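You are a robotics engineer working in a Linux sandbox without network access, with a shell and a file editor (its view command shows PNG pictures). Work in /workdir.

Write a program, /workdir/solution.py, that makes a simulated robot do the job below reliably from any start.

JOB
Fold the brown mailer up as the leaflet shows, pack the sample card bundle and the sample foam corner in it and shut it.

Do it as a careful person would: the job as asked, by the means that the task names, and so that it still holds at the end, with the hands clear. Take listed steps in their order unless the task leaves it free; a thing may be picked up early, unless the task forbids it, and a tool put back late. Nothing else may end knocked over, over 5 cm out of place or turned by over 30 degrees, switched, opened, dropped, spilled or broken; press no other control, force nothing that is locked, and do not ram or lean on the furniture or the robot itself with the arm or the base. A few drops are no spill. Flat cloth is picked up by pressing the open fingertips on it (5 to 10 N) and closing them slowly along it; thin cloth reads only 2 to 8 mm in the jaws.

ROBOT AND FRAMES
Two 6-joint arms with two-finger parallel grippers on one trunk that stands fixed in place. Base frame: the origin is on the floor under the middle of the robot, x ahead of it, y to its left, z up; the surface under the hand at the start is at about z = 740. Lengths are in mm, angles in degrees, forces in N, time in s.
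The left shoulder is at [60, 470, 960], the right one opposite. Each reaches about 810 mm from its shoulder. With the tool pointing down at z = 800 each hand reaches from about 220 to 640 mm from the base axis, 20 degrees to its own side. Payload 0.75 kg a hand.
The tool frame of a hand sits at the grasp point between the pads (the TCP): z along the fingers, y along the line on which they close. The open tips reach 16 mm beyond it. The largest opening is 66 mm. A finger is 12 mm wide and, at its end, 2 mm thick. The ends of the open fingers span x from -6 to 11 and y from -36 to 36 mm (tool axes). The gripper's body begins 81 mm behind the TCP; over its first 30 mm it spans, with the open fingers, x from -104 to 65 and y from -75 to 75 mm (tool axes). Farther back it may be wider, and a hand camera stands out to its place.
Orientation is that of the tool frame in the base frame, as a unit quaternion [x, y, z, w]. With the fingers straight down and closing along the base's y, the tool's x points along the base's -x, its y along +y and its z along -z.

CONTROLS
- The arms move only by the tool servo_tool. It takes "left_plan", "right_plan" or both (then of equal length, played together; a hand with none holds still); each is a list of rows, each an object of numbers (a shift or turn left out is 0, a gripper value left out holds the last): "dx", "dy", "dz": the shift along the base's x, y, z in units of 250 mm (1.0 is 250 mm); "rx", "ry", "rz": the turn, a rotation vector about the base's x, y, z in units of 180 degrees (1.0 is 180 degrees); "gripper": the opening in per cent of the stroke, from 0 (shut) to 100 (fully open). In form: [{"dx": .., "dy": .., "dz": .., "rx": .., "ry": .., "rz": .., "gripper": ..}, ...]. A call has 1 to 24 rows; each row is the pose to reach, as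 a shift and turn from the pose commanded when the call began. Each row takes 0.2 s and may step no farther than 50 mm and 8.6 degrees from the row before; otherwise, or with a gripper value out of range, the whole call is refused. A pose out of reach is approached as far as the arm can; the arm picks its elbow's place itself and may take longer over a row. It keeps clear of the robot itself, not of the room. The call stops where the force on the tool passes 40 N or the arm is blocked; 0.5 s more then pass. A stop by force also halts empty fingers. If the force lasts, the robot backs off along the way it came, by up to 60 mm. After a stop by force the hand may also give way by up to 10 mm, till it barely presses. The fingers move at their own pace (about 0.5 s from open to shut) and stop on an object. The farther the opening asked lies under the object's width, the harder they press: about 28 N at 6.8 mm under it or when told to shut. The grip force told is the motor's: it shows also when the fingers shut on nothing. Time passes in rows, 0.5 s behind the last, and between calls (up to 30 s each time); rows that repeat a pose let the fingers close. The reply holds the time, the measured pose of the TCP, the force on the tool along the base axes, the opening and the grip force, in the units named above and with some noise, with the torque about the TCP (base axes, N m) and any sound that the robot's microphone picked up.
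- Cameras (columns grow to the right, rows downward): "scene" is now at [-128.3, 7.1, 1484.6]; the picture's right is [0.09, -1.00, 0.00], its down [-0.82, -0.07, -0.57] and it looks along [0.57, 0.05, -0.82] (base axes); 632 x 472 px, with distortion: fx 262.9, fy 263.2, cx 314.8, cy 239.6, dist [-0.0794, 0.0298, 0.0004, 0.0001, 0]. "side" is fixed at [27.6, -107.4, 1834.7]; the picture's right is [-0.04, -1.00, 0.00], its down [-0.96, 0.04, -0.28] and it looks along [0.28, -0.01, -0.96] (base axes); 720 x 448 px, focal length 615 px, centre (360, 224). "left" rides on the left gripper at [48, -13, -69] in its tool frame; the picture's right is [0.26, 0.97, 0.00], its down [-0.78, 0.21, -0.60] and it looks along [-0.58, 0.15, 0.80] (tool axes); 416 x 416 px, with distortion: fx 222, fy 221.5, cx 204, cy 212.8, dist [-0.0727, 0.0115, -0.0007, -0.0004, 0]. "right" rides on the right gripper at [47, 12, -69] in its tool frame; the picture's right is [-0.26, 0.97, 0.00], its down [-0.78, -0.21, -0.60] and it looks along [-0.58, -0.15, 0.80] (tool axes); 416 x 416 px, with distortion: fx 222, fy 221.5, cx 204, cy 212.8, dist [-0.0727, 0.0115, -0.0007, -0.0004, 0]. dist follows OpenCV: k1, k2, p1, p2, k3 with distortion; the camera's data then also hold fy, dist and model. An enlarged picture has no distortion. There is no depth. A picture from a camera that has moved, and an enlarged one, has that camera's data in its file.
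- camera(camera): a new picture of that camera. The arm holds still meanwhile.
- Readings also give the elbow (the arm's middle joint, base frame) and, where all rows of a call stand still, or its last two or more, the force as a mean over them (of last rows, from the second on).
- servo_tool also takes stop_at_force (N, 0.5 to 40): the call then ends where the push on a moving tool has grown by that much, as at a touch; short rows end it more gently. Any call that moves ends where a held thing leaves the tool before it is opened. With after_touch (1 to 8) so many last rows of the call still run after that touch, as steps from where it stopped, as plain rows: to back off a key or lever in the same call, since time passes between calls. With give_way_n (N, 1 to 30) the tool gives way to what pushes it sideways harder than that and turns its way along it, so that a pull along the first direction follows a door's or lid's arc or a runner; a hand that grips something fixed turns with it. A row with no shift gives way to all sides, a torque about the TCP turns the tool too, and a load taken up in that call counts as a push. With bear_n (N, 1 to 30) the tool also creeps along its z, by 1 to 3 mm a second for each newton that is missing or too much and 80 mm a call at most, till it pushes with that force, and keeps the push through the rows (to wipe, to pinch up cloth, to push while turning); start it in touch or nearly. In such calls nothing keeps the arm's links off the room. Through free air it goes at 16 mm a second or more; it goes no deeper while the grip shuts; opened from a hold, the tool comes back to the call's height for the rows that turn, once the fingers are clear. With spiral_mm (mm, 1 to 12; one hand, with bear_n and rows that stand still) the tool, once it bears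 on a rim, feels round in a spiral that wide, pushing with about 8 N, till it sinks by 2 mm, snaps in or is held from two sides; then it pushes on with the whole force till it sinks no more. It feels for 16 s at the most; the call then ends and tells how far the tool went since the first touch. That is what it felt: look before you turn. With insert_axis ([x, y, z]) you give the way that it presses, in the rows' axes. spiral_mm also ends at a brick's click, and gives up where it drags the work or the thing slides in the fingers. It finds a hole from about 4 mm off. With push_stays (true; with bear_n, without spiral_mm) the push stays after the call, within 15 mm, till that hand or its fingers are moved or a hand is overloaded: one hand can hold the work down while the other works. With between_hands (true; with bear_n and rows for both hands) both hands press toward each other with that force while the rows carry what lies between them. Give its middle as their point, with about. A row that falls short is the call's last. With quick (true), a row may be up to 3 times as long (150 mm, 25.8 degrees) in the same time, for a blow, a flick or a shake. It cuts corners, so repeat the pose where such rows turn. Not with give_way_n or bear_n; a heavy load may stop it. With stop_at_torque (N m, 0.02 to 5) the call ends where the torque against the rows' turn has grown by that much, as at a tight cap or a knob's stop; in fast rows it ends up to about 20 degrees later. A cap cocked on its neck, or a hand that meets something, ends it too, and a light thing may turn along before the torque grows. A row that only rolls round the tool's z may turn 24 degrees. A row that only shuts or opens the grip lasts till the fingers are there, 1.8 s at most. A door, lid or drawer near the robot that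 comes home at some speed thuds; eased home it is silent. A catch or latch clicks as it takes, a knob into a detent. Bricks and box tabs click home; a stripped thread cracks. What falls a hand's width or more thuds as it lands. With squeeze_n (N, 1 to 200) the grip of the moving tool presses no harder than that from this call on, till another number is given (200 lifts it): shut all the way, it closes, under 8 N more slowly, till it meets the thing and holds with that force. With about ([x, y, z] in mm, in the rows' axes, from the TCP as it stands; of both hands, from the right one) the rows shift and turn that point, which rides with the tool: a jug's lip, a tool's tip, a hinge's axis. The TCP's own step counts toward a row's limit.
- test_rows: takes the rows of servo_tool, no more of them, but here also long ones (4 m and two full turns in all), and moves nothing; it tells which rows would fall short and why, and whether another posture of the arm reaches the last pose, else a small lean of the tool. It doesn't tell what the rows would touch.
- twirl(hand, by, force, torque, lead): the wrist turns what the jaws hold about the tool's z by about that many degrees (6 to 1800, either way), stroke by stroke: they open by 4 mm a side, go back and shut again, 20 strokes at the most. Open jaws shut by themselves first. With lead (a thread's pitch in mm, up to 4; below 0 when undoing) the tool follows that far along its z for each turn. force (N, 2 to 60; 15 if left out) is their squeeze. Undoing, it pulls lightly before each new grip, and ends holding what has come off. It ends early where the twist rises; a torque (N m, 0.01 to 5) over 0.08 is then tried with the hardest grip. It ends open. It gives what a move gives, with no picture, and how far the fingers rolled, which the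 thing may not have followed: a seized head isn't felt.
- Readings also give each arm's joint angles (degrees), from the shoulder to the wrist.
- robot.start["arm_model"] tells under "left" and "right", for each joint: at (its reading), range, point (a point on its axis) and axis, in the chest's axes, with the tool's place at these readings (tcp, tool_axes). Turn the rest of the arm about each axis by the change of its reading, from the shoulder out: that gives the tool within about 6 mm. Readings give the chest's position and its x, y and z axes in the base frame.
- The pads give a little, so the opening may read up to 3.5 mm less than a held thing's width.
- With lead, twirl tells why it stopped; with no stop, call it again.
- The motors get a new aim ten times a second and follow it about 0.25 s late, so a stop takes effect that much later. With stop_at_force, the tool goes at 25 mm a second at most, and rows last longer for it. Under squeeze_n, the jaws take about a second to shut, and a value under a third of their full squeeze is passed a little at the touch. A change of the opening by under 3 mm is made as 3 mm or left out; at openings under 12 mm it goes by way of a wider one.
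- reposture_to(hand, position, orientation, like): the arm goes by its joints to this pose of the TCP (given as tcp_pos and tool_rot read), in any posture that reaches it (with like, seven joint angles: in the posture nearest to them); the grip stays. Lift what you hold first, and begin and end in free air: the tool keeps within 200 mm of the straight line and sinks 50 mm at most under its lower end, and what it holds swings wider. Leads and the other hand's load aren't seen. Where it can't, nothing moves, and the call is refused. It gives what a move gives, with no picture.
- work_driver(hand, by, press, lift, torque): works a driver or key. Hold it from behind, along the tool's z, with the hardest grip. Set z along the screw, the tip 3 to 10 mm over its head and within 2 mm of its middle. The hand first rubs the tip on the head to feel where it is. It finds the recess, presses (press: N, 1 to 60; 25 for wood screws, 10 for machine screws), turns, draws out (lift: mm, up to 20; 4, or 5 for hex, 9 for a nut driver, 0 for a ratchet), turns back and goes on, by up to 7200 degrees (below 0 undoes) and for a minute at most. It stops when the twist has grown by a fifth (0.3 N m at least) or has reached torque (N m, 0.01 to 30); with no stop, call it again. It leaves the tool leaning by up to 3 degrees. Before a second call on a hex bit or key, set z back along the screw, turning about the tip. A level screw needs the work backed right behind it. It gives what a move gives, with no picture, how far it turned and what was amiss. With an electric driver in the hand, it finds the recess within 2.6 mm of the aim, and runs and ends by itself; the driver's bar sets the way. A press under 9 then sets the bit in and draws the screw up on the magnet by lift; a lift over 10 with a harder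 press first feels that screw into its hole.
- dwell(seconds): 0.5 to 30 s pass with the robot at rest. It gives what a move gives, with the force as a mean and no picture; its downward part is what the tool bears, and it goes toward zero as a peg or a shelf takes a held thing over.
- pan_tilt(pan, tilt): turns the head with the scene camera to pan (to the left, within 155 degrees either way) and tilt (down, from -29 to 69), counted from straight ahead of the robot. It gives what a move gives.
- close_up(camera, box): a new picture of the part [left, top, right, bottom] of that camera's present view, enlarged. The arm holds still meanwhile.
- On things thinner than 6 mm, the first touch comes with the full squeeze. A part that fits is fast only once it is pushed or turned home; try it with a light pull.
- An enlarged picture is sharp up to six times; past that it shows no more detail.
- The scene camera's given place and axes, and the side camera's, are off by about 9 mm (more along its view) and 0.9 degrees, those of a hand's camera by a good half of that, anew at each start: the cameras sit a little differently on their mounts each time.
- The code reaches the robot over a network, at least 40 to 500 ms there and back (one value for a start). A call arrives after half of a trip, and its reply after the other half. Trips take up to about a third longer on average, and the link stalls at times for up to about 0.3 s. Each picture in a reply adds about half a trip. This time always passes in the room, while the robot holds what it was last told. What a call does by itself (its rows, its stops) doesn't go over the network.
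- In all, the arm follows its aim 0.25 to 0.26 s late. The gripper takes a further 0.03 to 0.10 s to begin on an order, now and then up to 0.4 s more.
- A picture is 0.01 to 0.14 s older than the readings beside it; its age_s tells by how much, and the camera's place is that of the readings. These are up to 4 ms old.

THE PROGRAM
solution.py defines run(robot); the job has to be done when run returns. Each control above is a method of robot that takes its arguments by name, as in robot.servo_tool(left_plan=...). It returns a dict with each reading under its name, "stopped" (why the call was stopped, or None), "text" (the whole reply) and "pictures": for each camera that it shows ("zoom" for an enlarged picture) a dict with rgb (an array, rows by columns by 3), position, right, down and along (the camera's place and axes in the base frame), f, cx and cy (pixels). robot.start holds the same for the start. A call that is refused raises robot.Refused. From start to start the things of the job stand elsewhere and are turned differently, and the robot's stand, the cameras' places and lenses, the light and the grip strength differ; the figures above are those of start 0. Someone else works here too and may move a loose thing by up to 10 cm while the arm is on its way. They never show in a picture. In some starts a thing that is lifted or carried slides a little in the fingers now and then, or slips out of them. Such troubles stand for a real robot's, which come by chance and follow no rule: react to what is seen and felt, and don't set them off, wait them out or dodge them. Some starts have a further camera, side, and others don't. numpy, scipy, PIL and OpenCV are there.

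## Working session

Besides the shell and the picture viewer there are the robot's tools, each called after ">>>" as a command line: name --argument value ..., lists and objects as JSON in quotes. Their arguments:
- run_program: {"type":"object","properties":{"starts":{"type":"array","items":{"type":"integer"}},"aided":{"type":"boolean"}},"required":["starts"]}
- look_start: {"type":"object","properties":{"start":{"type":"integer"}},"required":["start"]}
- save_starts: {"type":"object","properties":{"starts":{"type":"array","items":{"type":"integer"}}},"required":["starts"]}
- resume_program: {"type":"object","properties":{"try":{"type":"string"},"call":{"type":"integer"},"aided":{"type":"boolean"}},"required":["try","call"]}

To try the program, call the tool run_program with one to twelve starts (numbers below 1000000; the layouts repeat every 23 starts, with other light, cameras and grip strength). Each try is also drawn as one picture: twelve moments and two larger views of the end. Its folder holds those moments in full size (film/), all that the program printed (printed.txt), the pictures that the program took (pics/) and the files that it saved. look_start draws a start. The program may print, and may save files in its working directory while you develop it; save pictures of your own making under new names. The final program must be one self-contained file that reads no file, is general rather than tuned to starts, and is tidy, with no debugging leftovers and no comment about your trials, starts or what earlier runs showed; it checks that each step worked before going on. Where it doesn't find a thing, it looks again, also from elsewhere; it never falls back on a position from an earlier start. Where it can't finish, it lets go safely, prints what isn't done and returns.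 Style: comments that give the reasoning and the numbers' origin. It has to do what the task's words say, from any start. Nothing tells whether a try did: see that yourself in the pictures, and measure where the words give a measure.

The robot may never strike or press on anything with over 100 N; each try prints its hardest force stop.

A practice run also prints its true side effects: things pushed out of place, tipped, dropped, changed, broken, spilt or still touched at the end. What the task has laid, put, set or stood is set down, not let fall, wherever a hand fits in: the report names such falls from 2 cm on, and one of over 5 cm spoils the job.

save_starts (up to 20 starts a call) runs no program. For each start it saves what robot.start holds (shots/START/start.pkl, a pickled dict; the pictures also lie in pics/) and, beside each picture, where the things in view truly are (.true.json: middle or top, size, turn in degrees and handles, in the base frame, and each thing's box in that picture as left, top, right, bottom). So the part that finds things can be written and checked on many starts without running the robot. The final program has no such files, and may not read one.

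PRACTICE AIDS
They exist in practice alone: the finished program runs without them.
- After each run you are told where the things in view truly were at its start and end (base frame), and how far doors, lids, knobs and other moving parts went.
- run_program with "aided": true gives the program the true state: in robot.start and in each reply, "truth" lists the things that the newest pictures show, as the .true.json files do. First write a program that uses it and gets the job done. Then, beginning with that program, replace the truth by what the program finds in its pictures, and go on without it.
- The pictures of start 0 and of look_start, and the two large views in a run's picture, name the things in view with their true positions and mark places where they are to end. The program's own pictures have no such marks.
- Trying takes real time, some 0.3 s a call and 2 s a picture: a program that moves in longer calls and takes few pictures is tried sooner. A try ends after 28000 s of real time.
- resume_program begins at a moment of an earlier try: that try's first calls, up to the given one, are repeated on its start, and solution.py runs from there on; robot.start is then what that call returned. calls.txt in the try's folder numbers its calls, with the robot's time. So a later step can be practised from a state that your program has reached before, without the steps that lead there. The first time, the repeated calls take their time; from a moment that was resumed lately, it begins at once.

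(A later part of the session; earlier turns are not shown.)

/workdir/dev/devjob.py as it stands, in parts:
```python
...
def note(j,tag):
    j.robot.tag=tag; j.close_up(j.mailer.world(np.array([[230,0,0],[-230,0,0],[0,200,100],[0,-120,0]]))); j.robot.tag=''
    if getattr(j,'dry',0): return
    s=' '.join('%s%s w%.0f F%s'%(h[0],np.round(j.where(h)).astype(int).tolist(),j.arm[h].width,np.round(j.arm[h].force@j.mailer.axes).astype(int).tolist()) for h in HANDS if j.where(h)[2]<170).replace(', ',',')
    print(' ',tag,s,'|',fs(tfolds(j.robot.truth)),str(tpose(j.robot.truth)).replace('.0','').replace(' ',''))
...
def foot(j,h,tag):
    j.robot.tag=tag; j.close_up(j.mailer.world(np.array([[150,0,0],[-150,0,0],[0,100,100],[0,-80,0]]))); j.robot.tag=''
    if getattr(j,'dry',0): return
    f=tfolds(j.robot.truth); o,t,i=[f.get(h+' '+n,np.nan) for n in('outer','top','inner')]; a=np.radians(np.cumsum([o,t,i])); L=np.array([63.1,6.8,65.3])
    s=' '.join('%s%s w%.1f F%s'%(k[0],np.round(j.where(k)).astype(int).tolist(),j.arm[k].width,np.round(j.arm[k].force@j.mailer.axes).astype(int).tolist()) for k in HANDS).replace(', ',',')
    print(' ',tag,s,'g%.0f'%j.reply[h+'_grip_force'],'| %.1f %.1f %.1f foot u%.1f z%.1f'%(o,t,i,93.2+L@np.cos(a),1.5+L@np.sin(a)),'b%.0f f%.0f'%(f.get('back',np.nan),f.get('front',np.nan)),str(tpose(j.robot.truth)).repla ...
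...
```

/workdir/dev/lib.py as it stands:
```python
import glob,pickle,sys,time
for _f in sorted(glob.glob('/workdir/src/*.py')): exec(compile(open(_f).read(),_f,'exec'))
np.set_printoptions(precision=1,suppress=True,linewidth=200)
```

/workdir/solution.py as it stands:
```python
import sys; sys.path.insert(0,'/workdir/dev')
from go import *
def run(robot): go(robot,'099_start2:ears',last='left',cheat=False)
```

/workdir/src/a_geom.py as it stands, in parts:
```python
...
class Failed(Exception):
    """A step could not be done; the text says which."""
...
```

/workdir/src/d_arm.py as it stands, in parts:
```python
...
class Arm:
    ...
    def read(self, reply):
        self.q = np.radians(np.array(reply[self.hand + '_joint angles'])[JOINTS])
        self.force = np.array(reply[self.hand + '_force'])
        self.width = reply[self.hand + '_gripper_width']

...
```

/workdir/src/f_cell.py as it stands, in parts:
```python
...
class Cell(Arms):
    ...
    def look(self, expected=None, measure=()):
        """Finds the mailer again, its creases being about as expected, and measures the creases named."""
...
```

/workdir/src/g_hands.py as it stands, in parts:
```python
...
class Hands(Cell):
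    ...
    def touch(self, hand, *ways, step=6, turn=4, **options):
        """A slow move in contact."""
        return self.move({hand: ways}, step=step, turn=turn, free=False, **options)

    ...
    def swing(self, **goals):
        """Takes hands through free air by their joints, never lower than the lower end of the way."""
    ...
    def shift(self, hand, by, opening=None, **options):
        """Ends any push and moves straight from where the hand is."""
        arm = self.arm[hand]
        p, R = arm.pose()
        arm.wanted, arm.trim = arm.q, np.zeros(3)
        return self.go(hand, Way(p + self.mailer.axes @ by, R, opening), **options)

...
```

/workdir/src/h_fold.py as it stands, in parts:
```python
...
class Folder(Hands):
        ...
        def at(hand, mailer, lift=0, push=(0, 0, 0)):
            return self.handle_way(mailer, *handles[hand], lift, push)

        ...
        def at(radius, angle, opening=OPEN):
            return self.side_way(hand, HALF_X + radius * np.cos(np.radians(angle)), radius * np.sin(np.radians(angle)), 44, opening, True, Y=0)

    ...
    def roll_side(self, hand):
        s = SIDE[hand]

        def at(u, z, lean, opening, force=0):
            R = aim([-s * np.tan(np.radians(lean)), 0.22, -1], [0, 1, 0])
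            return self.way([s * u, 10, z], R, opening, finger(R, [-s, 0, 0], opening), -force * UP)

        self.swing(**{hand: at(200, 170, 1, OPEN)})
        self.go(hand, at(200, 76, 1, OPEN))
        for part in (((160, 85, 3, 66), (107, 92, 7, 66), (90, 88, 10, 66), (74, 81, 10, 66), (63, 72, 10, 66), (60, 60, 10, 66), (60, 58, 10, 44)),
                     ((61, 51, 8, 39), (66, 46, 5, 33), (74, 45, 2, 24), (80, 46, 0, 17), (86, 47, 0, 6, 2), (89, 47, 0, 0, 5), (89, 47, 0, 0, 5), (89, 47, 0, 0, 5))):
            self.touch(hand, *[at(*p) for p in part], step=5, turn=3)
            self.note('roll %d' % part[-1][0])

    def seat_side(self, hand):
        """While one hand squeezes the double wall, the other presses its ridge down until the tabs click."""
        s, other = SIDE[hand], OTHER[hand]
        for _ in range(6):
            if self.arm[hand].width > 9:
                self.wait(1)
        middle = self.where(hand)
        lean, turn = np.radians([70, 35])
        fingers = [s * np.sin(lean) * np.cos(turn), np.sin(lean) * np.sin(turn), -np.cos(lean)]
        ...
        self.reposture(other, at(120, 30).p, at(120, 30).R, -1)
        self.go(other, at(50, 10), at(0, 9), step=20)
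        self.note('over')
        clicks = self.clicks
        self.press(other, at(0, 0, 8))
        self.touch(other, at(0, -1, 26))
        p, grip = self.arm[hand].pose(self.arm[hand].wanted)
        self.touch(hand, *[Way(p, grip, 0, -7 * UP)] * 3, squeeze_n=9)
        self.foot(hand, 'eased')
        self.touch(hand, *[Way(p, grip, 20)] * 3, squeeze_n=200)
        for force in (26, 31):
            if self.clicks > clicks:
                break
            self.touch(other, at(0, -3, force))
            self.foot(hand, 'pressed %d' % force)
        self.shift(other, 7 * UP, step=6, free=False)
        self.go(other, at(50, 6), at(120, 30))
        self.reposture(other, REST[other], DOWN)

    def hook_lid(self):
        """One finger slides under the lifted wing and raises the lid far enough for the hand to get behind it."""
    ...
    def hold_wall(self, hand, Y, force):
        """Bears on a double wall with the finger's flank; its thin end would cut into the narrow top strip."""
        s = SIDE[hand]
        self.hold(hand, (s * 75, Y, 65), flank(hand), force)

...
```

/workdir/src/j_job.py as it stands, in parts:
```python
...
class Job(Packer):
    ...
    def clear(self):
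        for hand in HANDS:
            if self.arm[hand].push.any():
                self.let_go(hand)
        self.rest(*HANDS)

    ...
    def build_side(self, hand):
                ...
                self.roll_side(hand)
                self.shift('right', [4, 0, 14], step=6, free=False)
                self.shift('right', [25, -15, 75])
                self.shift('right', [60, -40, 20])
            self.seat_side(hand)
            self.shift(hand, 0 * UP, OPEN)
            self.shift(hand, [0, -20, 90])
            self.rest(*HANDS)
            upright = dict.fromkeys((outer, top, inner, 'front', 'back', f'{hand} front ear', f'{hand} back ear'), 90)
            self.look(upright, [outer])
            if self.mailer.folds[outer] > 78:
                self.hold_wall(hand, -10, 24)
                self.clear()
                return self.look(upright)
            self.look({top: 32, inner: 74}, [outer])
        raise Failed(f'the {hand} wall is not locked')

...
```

```bash
cd /workdir; cat src/f_cell.py src/i_pack.py
```

```text
# ---------------------------------------------------------------- the work cell
DOWN = aim([0, 0, -1], [-1, 0, 0])
REST = {'left': np.array([300.0, 400, 210]), 'right': np.array([300.0, -400, 210])}
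# Hand poses for calibrating: lean of the fingers forward and inward, turn about the vertical, distance of the camera.
# None leans straight away from the shoulder, where the wrist would be singular.
SURVEY = ((0.0, 0.0, -20, 290), (0.5, -0.2, -50, 230), (0.3, -0.3, -100, 250), (0.0, 0.0, -90, 210), (-0.25, 0.3, -70, 280),
          (-0.3, 0.6, 10, 270), (-0.4, 0.6, 60, 230), (0.1, 0.2, 100, 260), (0.0, 0.2, 40, 220), (0.2, 0.1, -10, 240))


class Cell(Arms):
    """The arms together with the cameras and what is known of the mailer."""

    def __init__(self, robot):
        super().__init__(robot)
        self.overview = View(robot.start['pictures']['scene'])
        self.scene_error = np.zeros(6)
        self.mailer = None

    def picture(self, camera):
        return View(self.robot.camera(camera=camera)['pictures'][camera])

    def scene(self):
        return self.picture('scene').moved(self.scene_error)

    def hand_view(self, hand):
        """A picture of a hand's camera, with the camera where the calibration puts it."""
        (p, R), mount = self.arm[hand].pose(), self.arm[hand].mount
        return self.picture(hand).at(p + R @ mount.position, R @ mount.axes)

    def close_up(self, points):
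        """An enlarged scene picture that holds the given points."""
        pixels = self.overview.moved(self.scene_error).project(points)
        size = self.overview.size
        half = np.minimum(size / 2, size * max(((np.ptp(pixels, axis=0) / 2 + 8) / size).max(), 1 / 12))
        middle = np.clip((pixels.min(0) + pixels.max(0)) / 2, half, size - half)
        box = [int(v) for v in (*(middle - half), *(middle + half))]
        return View(self.robot.close_up(camera='scene', box=box)['pictures']['zoom']).moved(self.scene_error)

    def mailer_view(self, mailer):
        return self.close_up(edge_points(mailer, self.overview.position)[0])

    def fit_mailer(self, view, guess, folds=None, slack=10.0):
        """Fits the place, and the creases in folds (name: expected error in degrees), to a view."""
        folds = folds or {}

        def changed(x):
            return Mailer(guess.x + x[0], guess.y + x[1], guess.yaw + x[2],
                          guess.folds | {name: guess.folds[name] + d for name, d in zip(folds, x[3:])})

        scale = view.data['f'] / np.linalg.norm(view.position - guess.world([0, 0, 0]))     # pixels per mm
        reaches = [max(4, round(slack * scale * k)) for k in (2, 2, 1.2, 0.7)] + [4, 4]
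        x, _, count, share = fit_outline(lambda x: (view, changed(x)), [slack, slack, slack / 3, *folds.values()], reaches)
        return changed(x), count, share

    def find_blank(self):
        guess = search_mailer(self.scene(), Mailer(350, 0, 0), range(0, 360, 4), 260)
        view = self.mailer_view(guess)
        blank = self.fit_mailer(view, guess)[0]
        _, _, count, share = self.fit_camera(view, blank)
        return (blank, view) if count > 120 and share > 0.6 else (None, None)

    @staticmethod
    def fit_camera(view, blank):
        return fit_outline(lambda x: (view.moved(x), blank), [12] * 3 + [0.02] * 3, (30, 30, 20, 12, 8, 5, 4))

    def survey_poses(self, hand, blank):
        """Hand poses from which the hand's camera looks at the blank."""
        s = -SIDE[hand]
        for forward, inward, yaw, distance in SURVEY:
            R = aim([forward, -s * inward, -1], yawed(s * yaw) @ [-1, 0, 0])
            target = np.array([min(blank.x + 40, 390), blank.y + s * 50, 0])
            p = target - R @ (distance * unit([-0.58, 0.15 * s, 0.8]) + [48, -13 * s, -69])
            # Stay above the deck's edge, short of the leaflet and within easy reach.
            yield np.array([np.clip(p[0], 250, 370), s * np.clip(s * p[1], -20, 400), max(p[2], 115)]), R

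    def survey(self, hand, blank):
        """Pictures of the blank from many postures; each gives the true pose of the camera relative to the blank."""
        arm, fixes, corners = self.arm[hand], [], []
        for p, R in self.survey_poses(hand, blank):
            if arm.solve(p, R, arm.wanted) is None:
                continue
            self.move({hand: [Way(p, R, OPEN)]}, step=48, turn=8)
            view = self.picture(hand)
            p, R = arm.pose()
            mount = view.at((view.position - p) @ R, R.T @ view.axes)
            corners.append([find_finger_corner(view, mount.project(finger_corner(side, arm.width)), side) for side in (-1, 1)])
            x, information, count, share = fit_outline(lambda x: (view.moved(x), blank), [20] * 3 + [0.06] * 3,
                                                       (35, 35, 30, 20, 12, 8, 5, 4))
            if count > 60 and share > 0.6:
                # Play in the joints adds about 0.5 mm and 0.1 degrees to the fit's own uncertainty.
                doubt = np.linalg.inv(information) + np.diag([0.5] * 3 + [0.002] * 3) ** 2
                fixes.append((arm.q, view.moved(x), np.linalg.cholesky(np.linalg.inv(doubt)).T))
        self.move({hand: [Way(REST[hand], DOWN, OPEN)]}, step=48, turn=8)
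        return fixes, mount, np.median(corners, 0), arm.width

    def calibrate(self):
        """Finds the errors of both arms and of the scene camera, with the flat blank as the gauge."""
        blank, view = self.find_blank()
        if blank is None:
            return False
        for arm in self.arm.values():
            arm.errors = np.zeros(18)
        surveys = {hand: self.survey(hand, blank) for hand in HANDS}
        again = self.find_blank()[0]
        if (again is None or np.hypot(again.x - blank.x, again.y - blank.y) > 2 or abs(wrap(again.yaw - blank.yaw)) > 1
                or min(len(s[0]) for s in surveys.values()) < 5):
            return False
        # Expected sizes: joint zeros, the arm's foot, the camera's mount; then the blank's place and the table's height.
        sizes = np.r_[np.radians([1, 1, 1, 2.5, 2.5, 2.5]), [4] * 3, np.radians([0.3] * 3), [4] * 3, np.radians([0.35] * 3)]
        sizes = np.r_[sizes, sizes, 20, 20, 10, 0.03]

        def misses(x):
            out, pivot, Q = [x / sizes], blank.world([0, 0, 0]), spin([0, 0, x[39]])
            for hand, errors in zip(HANDS, (x[:18], x[18:36])):
                fixes, mount, corners, width = surveys[hand]
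                mount = mount.moved(errors[12:])
                out.append((mount.project([finger_corner(side, width) for side in (-1, 1)]) - corners).ravel() / 0.8)
                for q, seen, weight in fixes:
                    p, R = self.arm[hand].pose(q, errors)
                    position = pivot + x[36:39] + Q @ (seen.position - pivot)
                    out.append(weight @ np.r_[p + R @ mount.position - position, turn_between(Q @ seen.axes, R @ mount.axes)])
            return np.concatenate(out)

        x = least_squares(misses, np.zeros(40), x_scale=sizes, loss='soft_l1', f_scale=2).x
        for hand, errors in zip(HANDS, (x[:18], x[18:36])):
            errors[8] -= x[38]
            self.arm[hand].errors, self.arm[hand].mount = errors, surveys[hand][1].moved(errors[12:])
        self.mailer = Mailer(blank.x + x[36], blank.y + x[37], blank.yaw + np.degrees(x[39]))
        change = self.fit_camera(view, self.mailer)[0]
        self.scene_error = np.r_[self.scene_error[:3] + change[:3],
                                 turn_between(np.eye(3), spin(change[3:]) @ spin(self.scene_error[3:]))]
        return True

    def prepare(self):
        for hand in HANDS:
            self.reposture(hand, REST[hand], DOWN)
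        if not any(self.calibrate() for _ in range(3)):
            raise Failed('the flat mailer was not found')
        self.room = Room(self.scene())

    def look(self, expected=None, measure=()):
        """Finds the mailer again, its creases being about as expected, and measures the creases named."""
        guess, before = self.mailer.but(expected), self.mailer.folds
        for _ in range(3):
            view = self.close_up(np.vstack([edge_points(m, self.overview.position)[0] for m in (self.mailer, guess)]))
            found = search_mailer(view, guess, range(-44, 45, 4), 130)
            if np.hypot(found.x - guess.x, found.y - guess.y) < 20 and abs(wrap(found.yaw - guess.yaw)) < 10:
                break
            guess = self.mailer = search_mailer(self.scene(), guess, range(-60, 61, 4), 170)
        tensor = contrast(view, view.scale(found))
        loose = {name: 5 for name in ('back', 'lid', 'flap') if guess.folds['back'] > 5}
        mailer = self.fit_mailer(view, found, loose, 6)[0]
        for name in measure:
            # What hangs on the panel is either as expected or, if the step failed, as it was.
            unchanged = mailer.but({other: before[other] for other in carried(name)})
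            bases = [mailer] + [unchanged] * any(unchanged.folds[other] != mailer.folds[other] for other in carried(name)[1:])
            mailer = max((base.but({name: float(angle)}) for base in bases for angle in range(-50 if 'ear' in name else -4, 131, 4)),
                         key=lambda m: edge_support(view, tensor, m, name))
        self.mailer = self.fit_mailer(view, mailer, loose | dict.fromkeys(measure, 3), 4)[0]
        return view




# ---------------------------------------------------------------- packing
class Grip:
    """A way to take a thing and lay it in the box: the spot gripped, in the thing's own frame, and where it goes."""

    def __init__(self, spot, place, turn):
        self.spot, self.place, self.turn = np.array([*spot, 0.0]), place, turn

    def axes(self, lean):
        """In the box the fingers close along X, and the hand leans forward to keep its camera off the lid."""
        return yawed(-self.turn) @ aim([0, lean, -1], [0, 1, 0])


LEAN = 0.28
# For each thing: the hand, the width gripped, the squeeze in N (foam dents easily) and the two grips that fit the box.
PACKING = {'card bundle': ('left', 52, 14, [Grip((0, 0), (-24, 0), 0), Grip((0, 0), (-24, 0), 180)]),
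           'foam corner': ('right', 24, 7, [Grip((-23, 10), (39, -8), 0), Grip((10, -23), (39, 6), -90)])}
SURE = 0.66                          # a picture of the thing matches better than this; anything else matches worse


class Packer(Folder):
    def find(self, name):
        """Looks over the whole table, then closely at the best match; the arms stand aside for a second look."""
        for aside in (0, 1):
            view = self.close_up(np.array([[x, y, 0] for x in (220, 700) for y in (-520, 520)]))
            thing = find_thing(view, name, np.array([450, 0, 0]), (230, 540))
            view = self.close_up(thing.middle + [[-90, -90, 0], [90, 90, 0], [-90, 90, 0], [90, -90, 0]])
            thing = find_thing(view, name, thing.middle, (21, 21))
            if thing.match > SURE:
                return thing
            self.swing(**{hand: Way(REST[hand] + [-40, -130 * SIDE[hand], 60], DOWN) for hand in HANDS})
        self.rest(*HANDS)
        return None

    def grip_way(self, thing, grip, lean, lift, opening=None, push=(0, 0, 0)):
        R = yawed(thing.yaw) @ grip.axes(lean)
        return Way(thing.world(grip.spot) + (4 + lift) * UP - R @ TIP, R, opening, push)

    def haul(self, thing, goal, grip, lean, lift):
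        """The easiest level way from one place of a thing to another, turning either way round: margin and poses."""
        hand, turn, options = PACKING[thing.name][0], wrap(goal.yaw - thing.yaw), []
        for turn in (turn, turn - 360 * np.sign(turn)):
            for delay in (1, 2.5):
                count = int(max(abs(turn) / 8, np.linalg.norm(goal.middle - thing.middle) / 30, 2))
                ways = [self.grip_way(Thing(thing.name, *(thing.middle + part * (goal.middle - thing.middle))[:2],
                                            thing.yaw + turn * part ** delay), grip, lean, lift) for part in np.linspace(0, 1, count + 1)]
                options.append((self.comfort(hand, [self.grip_way(thing, grip, lean, 0)] + ways) - abs(turn) / 60 - delay / 2, ways))
        return max(options, key=lambda option: option[0])

    def holds(self, name):
        hand, width = PACKING[name][:2]
        return abs(self.arm[hand].width - width + 3) < 7

    def pick(self, thing, grip, lean):
        """Takes a thing off the table after a last look from the hand; False if it has gone or is not in the jaws."""
        hand, width, squeeze, _ = PACKING[thing.name]
        opening = min(OPEN, width + 22)
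        self.swing(**{hand: self.grip_way(thing, grip, lean, 130, OPEN)})
        self.go(hand, self.grip_way(thing, grip, lean, 50))
        seen = find_thing(self.hand_view(hand), thing.name, thing.middle, (30, 30))
        turn = wrap(seen.yaw - thing.yaw, 180 if thing.name == 'card bundle' else 360)
        self.say('pick', thing.name, seen.middle - thing.middle, turn, seen.match)
        if seen.match < SURE - 0.1 or np.linalg.norm(seen.middle - thing.middle) > 20 or abs(turn) > 15:
            return False
        thing.middle, thing.yaw = seen.middle, thing.yaw + turn
        self.settle(hand, self.grip_way(thing, grip, lean, 22, opening), 1.2)
        self.touch(hand, self.grip_way(thing, grip, lean, 0))
        self.touch(hand, self.grip_way(thing, grip, lean, 0, 0), squeeze_n=squeeze)
        self.say('gripped', self.arm[hand].width, self.where(hand))
        return self.holds(thing.name)

    def set_down(self, thing, grip, lean, opening):
        """Lowers what the hand holds onto the table or the box's floor and opens; False if it did not get there."""
        hand = PACKING[thing.name][0]
        self.touch(hand, self.grip_way(thing, grip, lean, 2, push=-2 * UP), step=9, carrying=True)
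        self.say('down', self.arm[hand].width, self.where(hand))
        if self.where(hand)[2] > 14:
            return False
        self.shift(hand, 0 * UP, opening, free=False)
        self.shift(hand, 25 * UP, free=False, step=9, squeeze_n=200)
        return True

    def lift_off(self, hand):
        """Straight up from whatever the hand did, sideways out from before the lid, and to rest."""
        if self.where(hand)[2] < 100:
            self.shift(hand, 0 * UP, OPEN, free=False, squeeze_n=200)
            self.shift(hand, (115 - self.where(hand)[2]) * UP, free=False, step=20)
        if abs(self.where(hand)[0]) < 200:
            self.shift(hand, [SIDE[hand] * 240 - self.where(hand)[0], 0, 10])
        self.rest(hand)

    def park(self, thing, spots):
        """Lays a thing down on the handiest of some free spots, turned so that it is easy to take again."""
        hand, _, _, grips = PACKING[thing.name]
        options = []
        for lean in (LEAN, 0.6, -0.3):
            for grip in grips:
                for spot in spots:
                    # The hand's camera points forward and outward, 60 degrees from where it points in the box.
                    goal = Thing(thing.name, *spot, grip.turn - 90 - 60 * SIDE[hand])
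                    margin, ways = self.haul(thing, goal, grip, lean, 14)
                    options.append((min(margin, 10) - 2 * (lean != LEAN), ways, goal, grip, lean))
        margin, ways, goal, grip, lean = max(options, key=lambda option: option[0])
        self.say('park', thing.name, margin, goal.middle, lean)
        if margin < -12:
            raise Failed(f'the {thing.name} is out of reach')
        if self.pick(thing, grip, lean):
            if self.go(hand, *self.haul(thing, goal, grip, lean, 14)[1], step=25, free=False, carrying=True):
                self.set_down(goal, grip, lean, OPEN)
        self.lift_off(hand)

    def in_box(self, name, place, turn):
        return Thing(name, *self.mailer.world([*place, 0])[:2], self.mailer.yaw + turn)

    def ways_into_box(self, thing, grip):
        """Low over the table to the side of the box, so that a slip is no fall, and only then up and over the wall."""
        hand = PACKING[thing.name][0]
        goal = self.in_box(thing.name, grip.place, grip.turn)
        beside = self.in_box(thing.name, (SIDE[hand] * 285, -8), grip.turn)
        margin, ways = self.haul(thing, beside, grip, LEAN, 14)
        near = self.in_box(thing.name, (SIDE[hand] * 150, -8), grip.turn)
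        return margin, ways + [self.grip_way(near, grip, LEAN, 14)], [self.grip_way(t, grip, LEAN, 78) for t in (near, goal)], goal

    def load(self, thing):
        """One attempt to lay a thing in the box; True if it was let go there."""
        hand, width, _, grips = PACKING[thing.name]
        margin, grip = max(((self.ways_into_box(thing, grip)[0], grip) for grip in grips), key=lambda option: option[0])
        self.say('load', thing.name, margin)
        if margin < -5:
            self.park(thing, self.free_spots(thing, self.mailer.world([[x, y, 0] for x in (-230, 0, 230) for y in (-60, 60)])))
            return False
        if self.pick(thing, grip, LEAN):
            _, low, over, goal = self.ways_into_box(thing, grip)
            if all(self.go(hand, *ways, step=25, free=False, carrying=True) and self.holds(thing.name) for ways in (low, over)):
                self.note('over')
                if self.set_down(goal, grip, LEAN, width + 8):
                    self.shift(hand, 75 * UP, step=20)
                    return True
        self.lift_off(hand)
        return False

    def inspect(self, hand, name):
        """Looks into the box with a hand's camera."""
        R = aim([0, LEAN, -1], [0, 1, 0])
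        if abs(self.where(hand)[0]) > 100:
            self.swing(**{hand: self.way([SIDE[hand] * 230, -12, 115], R, OPEN)})
        self.go(hand, self.way([SIDE[hand] * 20, -12, 105], R, OPEN))
        return find_thing(self.hand_view(hand), name, self.mailer.world([0, 0, 0]), (66, 66), THICK + BOARD, CARD)

    def make_room(self, bundle):
        """Pushes the bundle to the left; the open fingers could not put it that near the wall."""
        X, Y, _ = self.mailer.local(bundle.middle)

        def at(x, z):
            return self.way([x, np.clip(Y, -8, 3), z], aim([0, LEAN, -1], [0, 1, 0]), 0)

        self.go('left', at(X + 42, 100), at(X + 42, 30))
        self.touch('left', at(X + 42, 9), at(-16, 9))
        self.note('pushed')
        self.touch('left', at(-8, 12))
        self.go('left', at(-8, 110))

    def is_inside(self, thing):
        return thing.match > SURE - 0.1 and (np.abs(self.mailer.local(thing.corners())[:, :2]) < [92, 62]).all()

    def free_spots(self, thing, keep_off):
        """The nearest few spots on the thing's side of the table that are clear of some points and of the leaflet."""
        s = -SIDE[PACKING[thing.name][0]]
        spots = np.array([(x, s * y, 0) for x in range(290, 600, 40) for y in range(200, 520, 40)], float)
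        room = np.array([min(np.linalg.norm((keep_off - spot)[:, :2], axis=1).min() - 105, self.room.off_leaflet(spot) - 120,
                             depth_in(self.room.table, spot)[0] - 65, 0) for spot in spots])
        cost = np.linalg.norm(spots - thing.middle, axis=1) + np.linalg.norm(spots - [380, s * 400, 0], axis=1) - 10 * room
        return spots[np.argsort(cost)[:4], :2]

    def put_aside(self, name, keep_off):
        """Moves a thing if it lies within 40 mm of where the mailer will be."""
        for _ in range(4):
            thing = self.find(name)
            if thing is None:
                raise Failed(f'the {name} was not found')
            if np.linalg.norm((keep_off[:, None] - thing.corners())[..., :2], axis=2).min() > 40:
                return
            self.park(thing, self.free_spots(thing, keep_off))

    def pack(self, name):
        """Gets a thing into the box and returns it as seen there."""
        hand = PACKING[name][0]
        for _ in range(7):
            self.look()
            thing = self.find(name)
            if thing and not self.is_inside(thing):
                if not self.load(thing):
                    continue
            thing = self.inspect(hand, name)
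            self.say('inspected', self.mailer.local(thing.middle), wrap(thing.yaw - self.mailer.yaw), thing.match)
            if self.is_inside(thing):
                return thing
            self.lift_off(hand)
        raise Failed(f'the {name} is not in the box')
```

```bash
cd /workdir; cat dev/go.py dev/devjob.py dev/mk.sh dev/n.sh dev/dry.py; cat runs/100_start2/notes.txt | cut -c1-220 | head -60
```

```text
from devjob import *
from coll import *
import traceback
def go(robot,ck=None,first=None,last=None,cheat=True,notes=True,setup=None):
    if ck: ck='/workdir/runs/%s/ck_%s.pkl'%tuple(ck.split(':'))
    j=begin(robot,Job,ck); D=getattr(j,'dry',0); j.cheat=cheat
    out=sys.stdout
    if not D: sys.stdout=open('notes.txt','w',buffering=1)
    if not notes: j.note=lambda t:0; j.foot=lambda h,t:0
    if D:
        st=int(os.environ.get('ST',12)); watch(j,os.environ.get('PAN','') or False)
        L=glob.glob('/workdir/runs/084_start%d/log.pkl'%st)
        if L: p=[p for k,p in pickle.load(open(L[0],'rb')) if p['tag']=='all'][0]; v=View(p).moved(p['scene_error'])
        else: v=View(pickle.load(open('/workdir/shots/%d/start.pkl'%st,'rb'))['pictures']['scene'])
        j.room=Room(v); T={n:find_thing(v,n,np.array([450,0,0]),(230,540)) for n in PACKING}
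        if not ck: j.mailer=search_mailer(v,Mailer(350,0,0),range(0,360,4),260)
        j.find=lambda n:T[n]; j.hand_view=lambda h:0; j.holds=lambda n:True; j.say=lambda *a:(a[0] in('park','load')) and say(j,*a)
        import lib; lib.find_thing=lambda v,n,*a:T[n]
        sd=j.set_down
        def set_down(t,*a): T[t.name]=t; return sd(t,*a)
        j.set_down=set_down
    if setup: setup(j)
    S=j.stages(); names=[n for n,_ in S]
    if ck and not first: first=names[names.index(ck.split('ck_')[1][:-4])+1]
    try:
        for n,f in S[names.index(first or 'cal'):names.index(last or 'shut')+1]:
            f(); check(j,n)
            if D: print('==',n)
    except Failed as e: print('FAILED',e); print('FAILED',e,file=out)
    except Exception: traceback.print_exc(file=out)
    finally: sys.stdout=out; end(j)
    return j
from lib import *
import os
SHORT={'front wall':'front','back wall':'back','lid':'lid','tuck flap':'flap'}
for _h in HANDS: SHORT.update({_h+' outer wall':_h+' outer',_h+' wall top':_h+' top',_h+' inner wall':_h+' inner',_h+' front ear':_h+' front ear',_h+' back ear':_h+' back ear',_h+' lid wing':_h+' wing'})
def tfolds(truth): return {SHORT[t['name'][13:]]:t['now'] for t in truth or [] if 'now' in t}
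def tpose(truth):
    for t in truth or []:
        if t['name']=='brown mailer': return t['centre'][:2]+[t['yaw'],t['tilt']]
    return []
def ab(n): return ''.join(w[0] for w in n.split()) if ' ' in n else n
def fs(f,lim=1.5): return ' '.join('%s=%.0f'%(ab(k),v) for k,v in sorted(f.items()) if abs(v)>lim)
class Rec:
    def __init__(s,robot): s.robot=robot; s.start=robot.start; s.log=[]; s.n=0; s.truth=None; s.job=None; s.tag=''; s.Refused=robot.Refused
    def __getattr__(s,name):
        f=getattr(s.robot,name)
        def call(**kw):
            r=f(**kw); s.n+=1
            if r.get('stopped'): print('STOP',s.n,r['stopped'])
            if 'sound' in r.get('text','').lower() or 'click' in r.get('text','').lower(): print('HEARD',s.n,r.get('heard','?'+r['text'][-80:]))
            for c,p in (r.get('pictures') or {}).items():
                if name not in('camera','close_up'): continue
                s.truth=r.get('truth'); p=dict(p); p['truth']=s.truth; p['tag']=s.tag; p['n']=s.n; p['state']={k:v for k,v in s.job.reply.items() if k not in('pictures','text','truth','arm_model')}
                j=s.job; p['scene_error']=j.scene_error; p['mailer']=j.mailer and (j.mailer.x,j.mailer.y,j.mailer.yaw,dict(j.mailer.folds)); p['errors']={h:j.arm[h].errors for h in HANDS}; p['guess']=s.__dict__.get('guess'); p['mounts']={h:(j.arm[h].mount.position,j.arm[h].mount.axes,j.arm[h].pose()) for h in HANDS if hasattr(j.arm[h],'mount')}
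                s.log.append((kw.get('camera')+('_zoom' if c=='zoom' else ''),p))
            return r
        return call
def begin(robot,cls,ck=None):
    rec=Rec(robot)
    if ck:
        d=pickle.load(open(ck,'rb')); j=object.__new__(cls); j.__dict__.update(d['job']); j.robot=rec; rec.n=d['n']; j.reply=d['reply']; [a.__dict__.setdefault('synced',True) for a in j.arm.values()]
    else: j=cls(rec)
    rec.job=j; return j
def check(j,name):
    if getattr(j,'dry',0): return
    d={k:v for k,v in j.__dict__.items() if k not in('robot','reply') and not callable(v)}
    o=d['overview'].at(d['overview'].position,d['overview'].axes); d['overview']=o
    for v in [o]+[a.mount for a in j.arm.values() if hasattr(a,'mount')]:
        for k in ('rgb','bright','brown','robot'): v.__dict__.pop(k,None)
        v.data={k:x for k,x in v.data.items() if k!='rgb'}
    pickle.dump(dict(job=d,n=j.robot.n,reply={k:v for k,v in j.reply.items() if k!='pictures'}),open('ck_%s.pkl'%name,'wb')); isinstance(name,str) and print('CK',name,j.robot.n)
def end(j): pickle.dump(j.robot.log,open('log.pkl','wb'))
def peek(j,tag,P=None,rad=150):
    j.robot.tag=tag
    if P is None: v=j.mailer_view(j.mailer)
    else: v=j.close_up(j.mailer.world(np.array(P)+rad*np.array([[1,0,0],[-1,0,0],[0,1,0],[0,-1,0]])))
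    j.robot.tag=''; f=tfolds(j.robot.truth); print(tag,'|',fs(f),tpose(j.robot.truth)); return v,f
def tip(j,h,t=TIP): p,R=j.arm[h].pose(); return j.mailer.local(p+R@t)
def rep(j,h,tag='',t=TIP):
    a=j.arm[h]; p,R=a.pose(a.wanted); print(tag,h[0],'want',j.mailer.local(p+R@t),'at',tip(j,h,t),'F',a.force@j.mailer.axes)
def at(j,P,R,g=None,t=TIP,F=(0,0,0)):
    R=j.mailer.axes@R; return Way(j.mailer.world(P)-R@t,R,g,j.mailer.axes@F)
class Dry:
    start=None; Refused=Exception
    def dwell(s,**k): return s.job.reply
def dry(j):
    def play(commands,**o):
        for h,p in commands.items():
            a=j.arm[h]; a.command=p[-1][0]; a.q=a.command+a.lag(a.command,0)
            for q,g in p:
                if g is not None: a.opening=a.width=g
            P,R=a.pose(); z=min((P+R@(TIP+[0,s*a.opening/2,0]))[2] for s in(-1,1)); a.force=np.array([0,0,3*max(0,2-z)])
        return True
    for a in j.arm.values(): a.lag_terms=a.lag_terms*0; a.learn=lambda k:0; a.lead=lambda q,p:0*q
    def reposture(h,p,R,bend=1):
        a=j.arm[h]; q=a.posture(p,R,bend)
        if q is None: raise Failed('reposture %s'%p)
        j.play({h:[(x,None) for x in np.linspace(a.q,q,20)]}); a.wanted=q; a.push=np.zeros(3); a.trim=np.zeros(3); a.synced=True
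    j.reposture=reposture
    j.play=play; j.close_up=lambda *a,**k:None; j.picture=lambda *a,**k:None; j.mailer_view=lambda *a,**k:None
    j.fit_mailer=lambda v,g,*a,**k:(g,300,1.0); j.robot.robot.job=j; j.dry=True
_begin=begin
def begin(robot,cls,ck=None):
    if isinstance(robot,Dry) and not ck:
        robot.start=pickle.load(open('/workdir/shots/12/start.pkl','rb')); j=_begin(robot,cls); j.mailer=Mailer(*eval(os.environ.get('M','387,130,-88')))
        for h,a in j.arm.items(): a.q=a.wanted=a.command=a.solve(REST[h],DOWN,a.q); a.synced=True
        j.prepare=lambda:None
    else: j=_begin(robot,cls,ck)
    if isinstance(robot,Dry): dry(j)
    return j

def trace(j):
    move=j.move; j.robot.moves=[]
    def wrapped(ways,**o):
        q0={h:j.arm[h].q for h in ways}; ok=move(ways,**o)
        for h in ways:
            a=j.arm[h]; p,R,pts,ax=a.chain(a.q)
            j.robot.moves.append(dict(h=h,q=a.q,q0=q0[h],qc=a.command,want=a.wanted,s=a.heading,g=a.load(a.q),F=a.force,T=np.array(j.reply.get(h+'_wrist_torque',[0,0,0])),free=o.get('free',True),J=np.r_[np.cross(ax,p-pts).T,ax.T],R=R,tag=j.robot.tag,n=j.robot.n))
        return ok
    j.move=wrapped
def end(j):
    pickle.dump(j.robot.log,open('log.pkl','wb')); pickle.dump(j.robot.__dict__.get('moves',[]),open('moves.pkl','wb'))
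def tf(j,n=None,P=(0,-60,30),r=110):
    j.close_up(j.mailer.world(np.array(P)+r*np.array([[1,0,0],[-1,0,0],[0,1,0],[0,-1,0]]))); f=tfolds(j.robot.truth)
    return f.get(n,np.nan) if n else fs(f)
def hover(j,h,w,tol=0.8):
    a=j.arm[h]; off=np.zeros(3)
    for k in range(4):
        j.move({h:[Way(w.p+off,w.R,w.opening)]},free=k==0); e=w.p-a.pose()[0]
        if np.abs(e[:2]).max()<tol: break
        off=off+e*[1,1,0]
    return j.mailer.axes.T@off
def relook(j,tag='look'):
    v,f=peek(j,tag); j.mailer=j.fit_mailer(v,j.mailer.but(f))[0]
def wait(j,s): j.take(j.robot.dwell(seconds=s))
def note(j,tag):
    j.robot.tag=tag; j.close_up(j.mailer.world(np.array([[230,0,0],[-230,0,0],[0,200,100],[0,-120,0]]))); j.robot.tag=''
    if getattr(j,'dry',0): return
    s=' '.join('%s%s w%.0f F%s'%(h[0],np.round(j.where(h)).astype(int).tolist(),j.arm[h].width,np.round(j.arm[h].force@j.mailer.axes).astype(int).tolist()) for h in HANDS if j.where(h)[2]<170).replace(', ',',')
    print(' ',tag,s,'|',fs(tfolds(j.robot.truth)),str(tpose(j.robot.truth)).replace('.0','').replace(' ',''))
Hands.note=note
def relook(j,tag='look',dryf=None):
    if getattr(j,'dry',0): j.mailer=j.mailer.but(dryf); return
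    j.robot.tag=tag; v=j.mailer_view(j.mailer); j.robot.tag=''; f=tfolds(j.robot.truth); m,c,s=j.fit_mailer(v,j.mailer.but(f),slack=14); j.mailer=m
    print(tag,'|',fs(f),tpose(j.robot.truth),'fit %.0f %.0f %.1f n%d %.2f'%(m.x,m.y,m.yaw,c,s))
def fold(j,**f):
    j.mailer=j.mailer.but({k.replace('_',' '):v for k,v in f.items()})

def need(j,name,lo,hi=999):
    if getattr(j,'dry',0): return
    v=tfolds(j.robot.truth).get(name)
    if v is not None and not lo<=v<=hi: raise Failed('%s=%.0f'%(name,v))

def resync(j):
    if getattr(j,'dry',0):
        for a in j.arm.values(): a.synced=True
        return
    L=pickle.load(open('/workdir/runs/051_start12/ck_ri.pkl','rb'))['job']['arm']
    for h in HANDS: j.arm[h].lag_terms=L[h].lag_terms; j.arm[h].lag_doubt=L[h].lag_doubt; j.reposture(h,REST[h],DOWN)
def foot(j,h,tag):
    j.robot.tag=tag; j.close_up(j.mailer.world(np.array([[150,0,0],[-150,0,0],[0,100,100],[0,-80,0]]))); j.robot.tag=''
    if getattr(j,'dry',0): return
    f=tfolds(j.robot.truth); o,t,i=[f.get(h+' '+n,np.nan) for n in('outer','top','inner')]; a=np.radians(np.cumsum([o,t,i])); L=np.array([63.1,6.8,65.3])
    s=' '.join('%s%s w%.1f F%s'%(k[0],np.round(j.where(k)).astype(int).tolist(),j.arm[k].width,np.round(j.arm[k].force@j.mailer.axes).astype(int).tolist()) for k in HANDS).replace(', ',',')
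    print(' ',tag,s,'g%.0f'%j.reply[h+'_grip_force'],'| %.1f %.1f %.1f foot u%.1f z%.1f'%(o,t,i,93.2+L@np.cos(a),1.5+L@np.sin(a)),'b%.0f f%.0f'%(f.get('back',np.nan),f.get('front',np.nan)),str(tpose(j.robot.truth)).replace('.0','').replace(' ',''))
Hands.foot=foot

def say(j,*a): print('   ',*[np.round(x,2) if isinstance(x,(float,np.floating)) else x for x in a])
Hands.say=say
def things(j):
    out=''
    for t in j.robot.truth or []:
        if t['name'].startswith('sample'): out+=' %s%s yaw%.0f t%.0f'%(t['name'][7],np.round(j.mailer.local(np.array(t['centre'])-TABLE)).astype(int).tolist(),wrap(t['yaw']-j.mailer.yaw),t.get('tilt',0))
    return out
_look=Cell.look
def devlook(j,expected=None,measure=()):
    if getattr(j,'dry',0): j.mailer=j.mailer.but(expected); return
    j.robot.tag='look:'+','.join(measure); g=j.mailer.but(expected); j.robot.guess=(g.x,g.y,g.yaw,dict(g.folds)); v=_look(j,expected,measure); j.robot.tag=''
    f=tfolds(j.robot.truth); m=j.mailer; tp=tpose(j.robot.truth)
    s=' '.join('%s=%.0f/%.0f'%(ab(k),m.folds[k],f.get(k,np.nan)) for k in measure)
    bad=' '.join('%s=%.0f/%.0f'%(ab(k),m.folds[k],f[k]) for k in f if k not in measure and abs(f[k]-m.folds[k])>9)
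    print('#%d look %.0f %.0f %.0f'%(j.robot.n,m.x,m.y,m.yaw),'(%+.0f %+.0f %+.0f t%.0f)'%(m.x-tp[0],m.y-tp[1],wrap(m.yaw-tp[2]),tp[3]) if tp else '',s,bad and '~ '+bad)
    if getattr(j,'cheat',0): j.mailer=m.but({k:f[k] for k in measure if k in f})
    check(j,j.robot.n)
    return v
Cell.look=devlook
#!/bin/bash
# mk.sh "args of go"
printf "import sys; sys.path.insert(0,'/workdir/dev')\nfrom go import *\ndef run(robot): go(robot,$1)\n" > /workdir/solution.py
#!/bin/bash
# notes of the last run, or of run $1; $2 = width
d=$(ls -d /workdir/runs/${1:-}* | tail -1); cut -c1-${2:-175} $d/notes.txt | sed 's/ (the readings are from after the stop)//; s/; the commanded pose is now the measured one//'
import sys,os,runpy; sys.path.insert(0,'/workdir/dev')
import devjob
os.makedirs('/tmp/dry',exist_ok=True); os.chdir('/tmp/dry')
runpy.run_path('/workdir/solution.py')['run'](devjob.Dry())
    drag (-125, -15, 5) (125, 35, 5)
#394 look 386 6 -89 (+5 +1 -0 t0)  
    drag (-125, -15, 5) (125, -15, 5)
#404 look 390 7 -89 (+5 +1 -0 t0)  
  under l[-11,0,5] w0 F[3,2,26] r[158,0,18] w40 F[1,-1,1] | back=50 front=70 lbe=81 lfe=92 rbe=81 rfe=92 ri=30 ro=2 rt=3 [385,6,-89,0]
  raised l[-11,0,5] w0 F[3,2,27] r[134,4,40] w47 F[3,0,-3] | back=50 front=70 lbe=81 lfe=92 rbe=81 rfe=92 ri=25 ro=25 rt=3 [385,6,-89,0]
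  raised l[-11,0,5] w0 F[2,1,27] r[114,4,56] w60 F[2,0,-1] | back=50 front=70 lbe=81 lfe=92 rbe=81 rfe=92 ri=25 ro=41 [385,6,-89,0]
  raised l[-11,0,5] w0 F[1,2,27] r[88,3,72] w66 F[1,1,-3] | back=50 front=70 lbe=81 lfe=92 rbe=81 rfe=92 ri=25 ro=71 [385,6,-89,0]
#426 look 388 8 -89 (+5 +1 -0 t0) ro=34/32 back=48/nan 
  gripped l[-90,45,37] w2 F[1,0,3] | back=50 front=70 lbe=90 lfe=92 li=21 lw=20 rbe=81 rfe=92 [384,8,-89,0]
  clamped l[-91,20,18] w2 F[-1,0,20] | back=92 front=70 lbe=89 lfe=92 li=21 lw=13 lid=-12 rbe=88 rfe=92 [382,8,-88,0]
  roll 60 l[-91,20,17] w2 F[0,-1,19] r[82,15,59] w44 F[2,-1,4] | back=92 lbe=88 lfe=92 lw=13 rbe=89 rfe=92 ri=99 ro=85 rt=12 [383,7,-87,0]
  roll 89 l[-91,20,18] w2 F[1,1,16] r[86,13,49] w15 F[-2,2,10] | back=92 lbe=88 lfe=92 lw=13 rbe=90 rfe=90 ri=138 ro=90 rt=18 [382,7,-88,0]
  over l[98,-38,82] w0 F[-3,-1,1] r[91,11,44] w8 F[0,1,9] | back=91 front=87 lbe=81 lfe=92 lid=-4 rbe=90 rfe=90 ri=121 ro=90 rt=59 [383,7,-89,0]
  eased l[98,-37,74] w0.0 F[9,3,28] r[91,11,43] w8.8 F[0,1,7] g10 | 90.2 67.6 112.3 foot u86.8 z1.9 b91 f87 [383,7,-89,0]
  pressed 26 l[98,-38,73] w0.0 F[3,0,29] r[89,11,47] w19.8 F[-1,0,-1] g1 | 89.9 69.9 91.0 foot u65.5 z5.3 b91 f86 [383,7,-89,0]
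  pressed 31 l[97,-37,72] w0.0 F[6,3,36] r[89,10,47] w19.8 F[-2,-1,-2] g0 | 90.6 80.0 86.4 foot u71.1 z2.1 b83 f86 [383,8,-89,0]
#474 look 389 9 -89 (+5 +2 -0 t0) ro=47/52 ~ rt=90/39 ri=90/71
#475 look 388 7 -89 (+4 +0 -0 t0) ro=52/52 
  gripped l[-90,25,24] w2 F[0,1,2] | back=60 front=86 lbe=89 lfe=92 li=21 lw=16 lid=-3 rbe=81 rfe=90 ri=71 [385,6,-89,0]
  clamped l[-92,17,11] w2 F[3,1,7] | back=79 front=86 lbe=88 lfe=91 li=21 lw=16 lid=-3 rbe=81 rfe=90 ri=71 [385,7,-88,0]
  roll 60 l[-101,15,5] w2 F[-2,1,6] r[88,21,64] w45 F[9,-6,15] | back=86 lbe=86 lfe=87 li=21 rbe=89 rfe=90 ri=54 ro=46 rt=66 [392,14,-83,0]
  roll 89 l[-102,15,4] w2 F[-2,2,5] r[77,20,69] w0 F[-4,4,21] | back=87 lbe=85 lfe=87 li=21 rbe=85 rfe=90 ri=83 ro=41 rt=40 [393,14,-83,0]
  over l[84,-30,83] w0 F[-2,0,2] r[79,21,68] w0 F[-3,2,24] | back=88 front=86 lbe=81 lfe=87 lid=-3 rbe=86 rfe=89 ri=84 ro=40 rt=39 [393,14,-84,0]
  eased l[86,-29,74] w0.0 F[2,1,31] r[78,21,68] w0.0 F[-4,4,22] g17 | 40.4 37.2 86.5 foot u79.9 z66.9 b88 f86 [393,14,-84,0]
  pressed 26 l[84,-28,72] w0.0 F[-4,-2,31] r[86,21,68] w19.1 F[4,-2,8] g0 | 42.8 35.4 88.2 foot u77.4 z66.4 b88 f87 [393,14,-84,0]
  pressed 31 l[84,-28,72] w0.0 F[-1,-1,36] r[85,21,68] w19.4 F[3,-1,6] g0 | 43.1 35.5 88.2 foot u77.0 z66.2 b88 f87 [393,14,-84,0]
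#519 look 396 39 -83 (+5 +3 -0 t0) ro=40/43 
#520 look 396 39 -83 (+5 +3 -0 t0) ro=41/43 
    drag (-125, 35, 5) (70, 15, 5)
#530 look 401 1 -86 (+5 +8 +0 t0)  ~ ro=41/51
    drag (-125, 35, 5) (70, 15, 5)
#542 look 404 -53 -86 (+4 +5 +0 t0)  
    drag (-125, 35, 5) (70, 15, 5)
#554 look 415 -73 -88 (+4 +6 +1 t0)  ~ back=89/55
    drag (-125, 35, 5) (70, 15, 5)
#566 look 412 -81 -93 (+4 +7 +0 t0)  ~ ro=41/50 back=87/54
    drag (-125, -15, 5) (70, 15, 5)
#578 look 404 -79 -92 (+4 +6 +0 t0)  ~ ro=41/50 back=87/52
    drag (-125, -15, 5) (70, 15, 5)
#590 look 388 -92 -95 (+4 +9 -0 t0)  ~ ro=41/51 back=88/59
FAILED the mailer could not be slid into place
```

```bash
cd /workdir; python3 - <<'E'
import re
p='src/h_fold.py'; s=open(p).read()
old=s[s.index("        self.foot(hand, 'eased')\n"):s.index("        self.shift(other, 7 * UP, step=6, free=False)")]
new='''        self.foot(hand, 'eased')
        for force in (29, 32, 35, 38):
            if self.clicks > clicks or self.arm[other].force[2] > 36 or not self.touch(other, at(0, -2, force)):
                break
            self.foot(hand, 'pressed %d' % force)
        for squeeze in (5, 3):
            if self.clicks == clicks:
                self.touch(hand, *[Way(p, grip, 0, -10 * UP)] * 3, squeeze_n=squeeze)
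                self.foot(hand, 'eased %d' % squeeze)
        self.touch(hand, *[Way(p, grip, 20)] * 3, squeeze_n=200)
        self.foot(hand, 'opened')
'''
s=s.replace(old,new)
old=s[s.index("        self.swing(**{hand: at(200, 170, 1, OPEN)})\n"):s.index("    def seat_side")]
new='''        if self.mailer.folds[f'{hand} top'] < 20:
            start = (200, 76, 1)
            over = ((160, 85, 3), (107, 92, 7), (90, 88, 10), (74, 81, 10), (63, 72, 10), (60, 60, 10))
        else:
            # A wall that has sprung back lies like a roof; the outer finger has to pass under its ridge.
            start = (125, 88, 35)
            over = ((90, 88, 35), (62, 85, 35), (60, 72, 25), (60, 60, 15))
        self.swing(**{hand: at(start[0], 170, start[2], OPEN)})
        self.go(hand, at(*start, OPEN))
        self.touch(hand, *[at(*place, OPEN) for place in over], at(60, 58, 10, 44), step=5, turn=3)
        self.note('roll 60')
        self.touch(hand, at(61, 51, 8, 39), at(66, 46, 5, 33), at(74, 45, 2, 24), at(80, 46, 0, 17), at(86, 47, 0, 6, 2),
                   *[at(89, 47, 0, 0, 5)] * 3, step=5, turn=3)
        self.note('roll 89')

'''
s=s.replace(old,new)
open(p,'w').write(s)
p='src/j_job.py'; s=open(p).read()
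old=s[s.index("            upright = dict.fromkeys"):s.index("        raise Failed(f'the {hand} wall is not locked')")]
new='''            before = self.mailer.folds
            upright = dict.fromkeys((outer, top, inner, 'front', 'back', f'{hand} front ear', f'{hand} back ear'), 90)
            self.look(upright, [outer])
            if self.mailer.folds[outer] > 78:
                self.hold_wall(hand, -10, 24)
                self.clear()
                return self.look(upright)
            self.look({top: 39, inner: 71, 'back': before['back'], 'front': 86}, [outer, 'back'])
'''
s=s.replace(old,new)
open(p,'w').write(s)
E
cat dev/lib.py; dev/mk.sh "'100_start2:426',first='right',last='left',cheat=False"
```

```text
import glob,pickle,sys,time
for _f in sorted(glob.glob('/workdir/src/*.py')): exec(compile(open(_f).read(),_f,'exec'))
np.set_printoptions(precision=1,suppress=True,linewidth=200)
```

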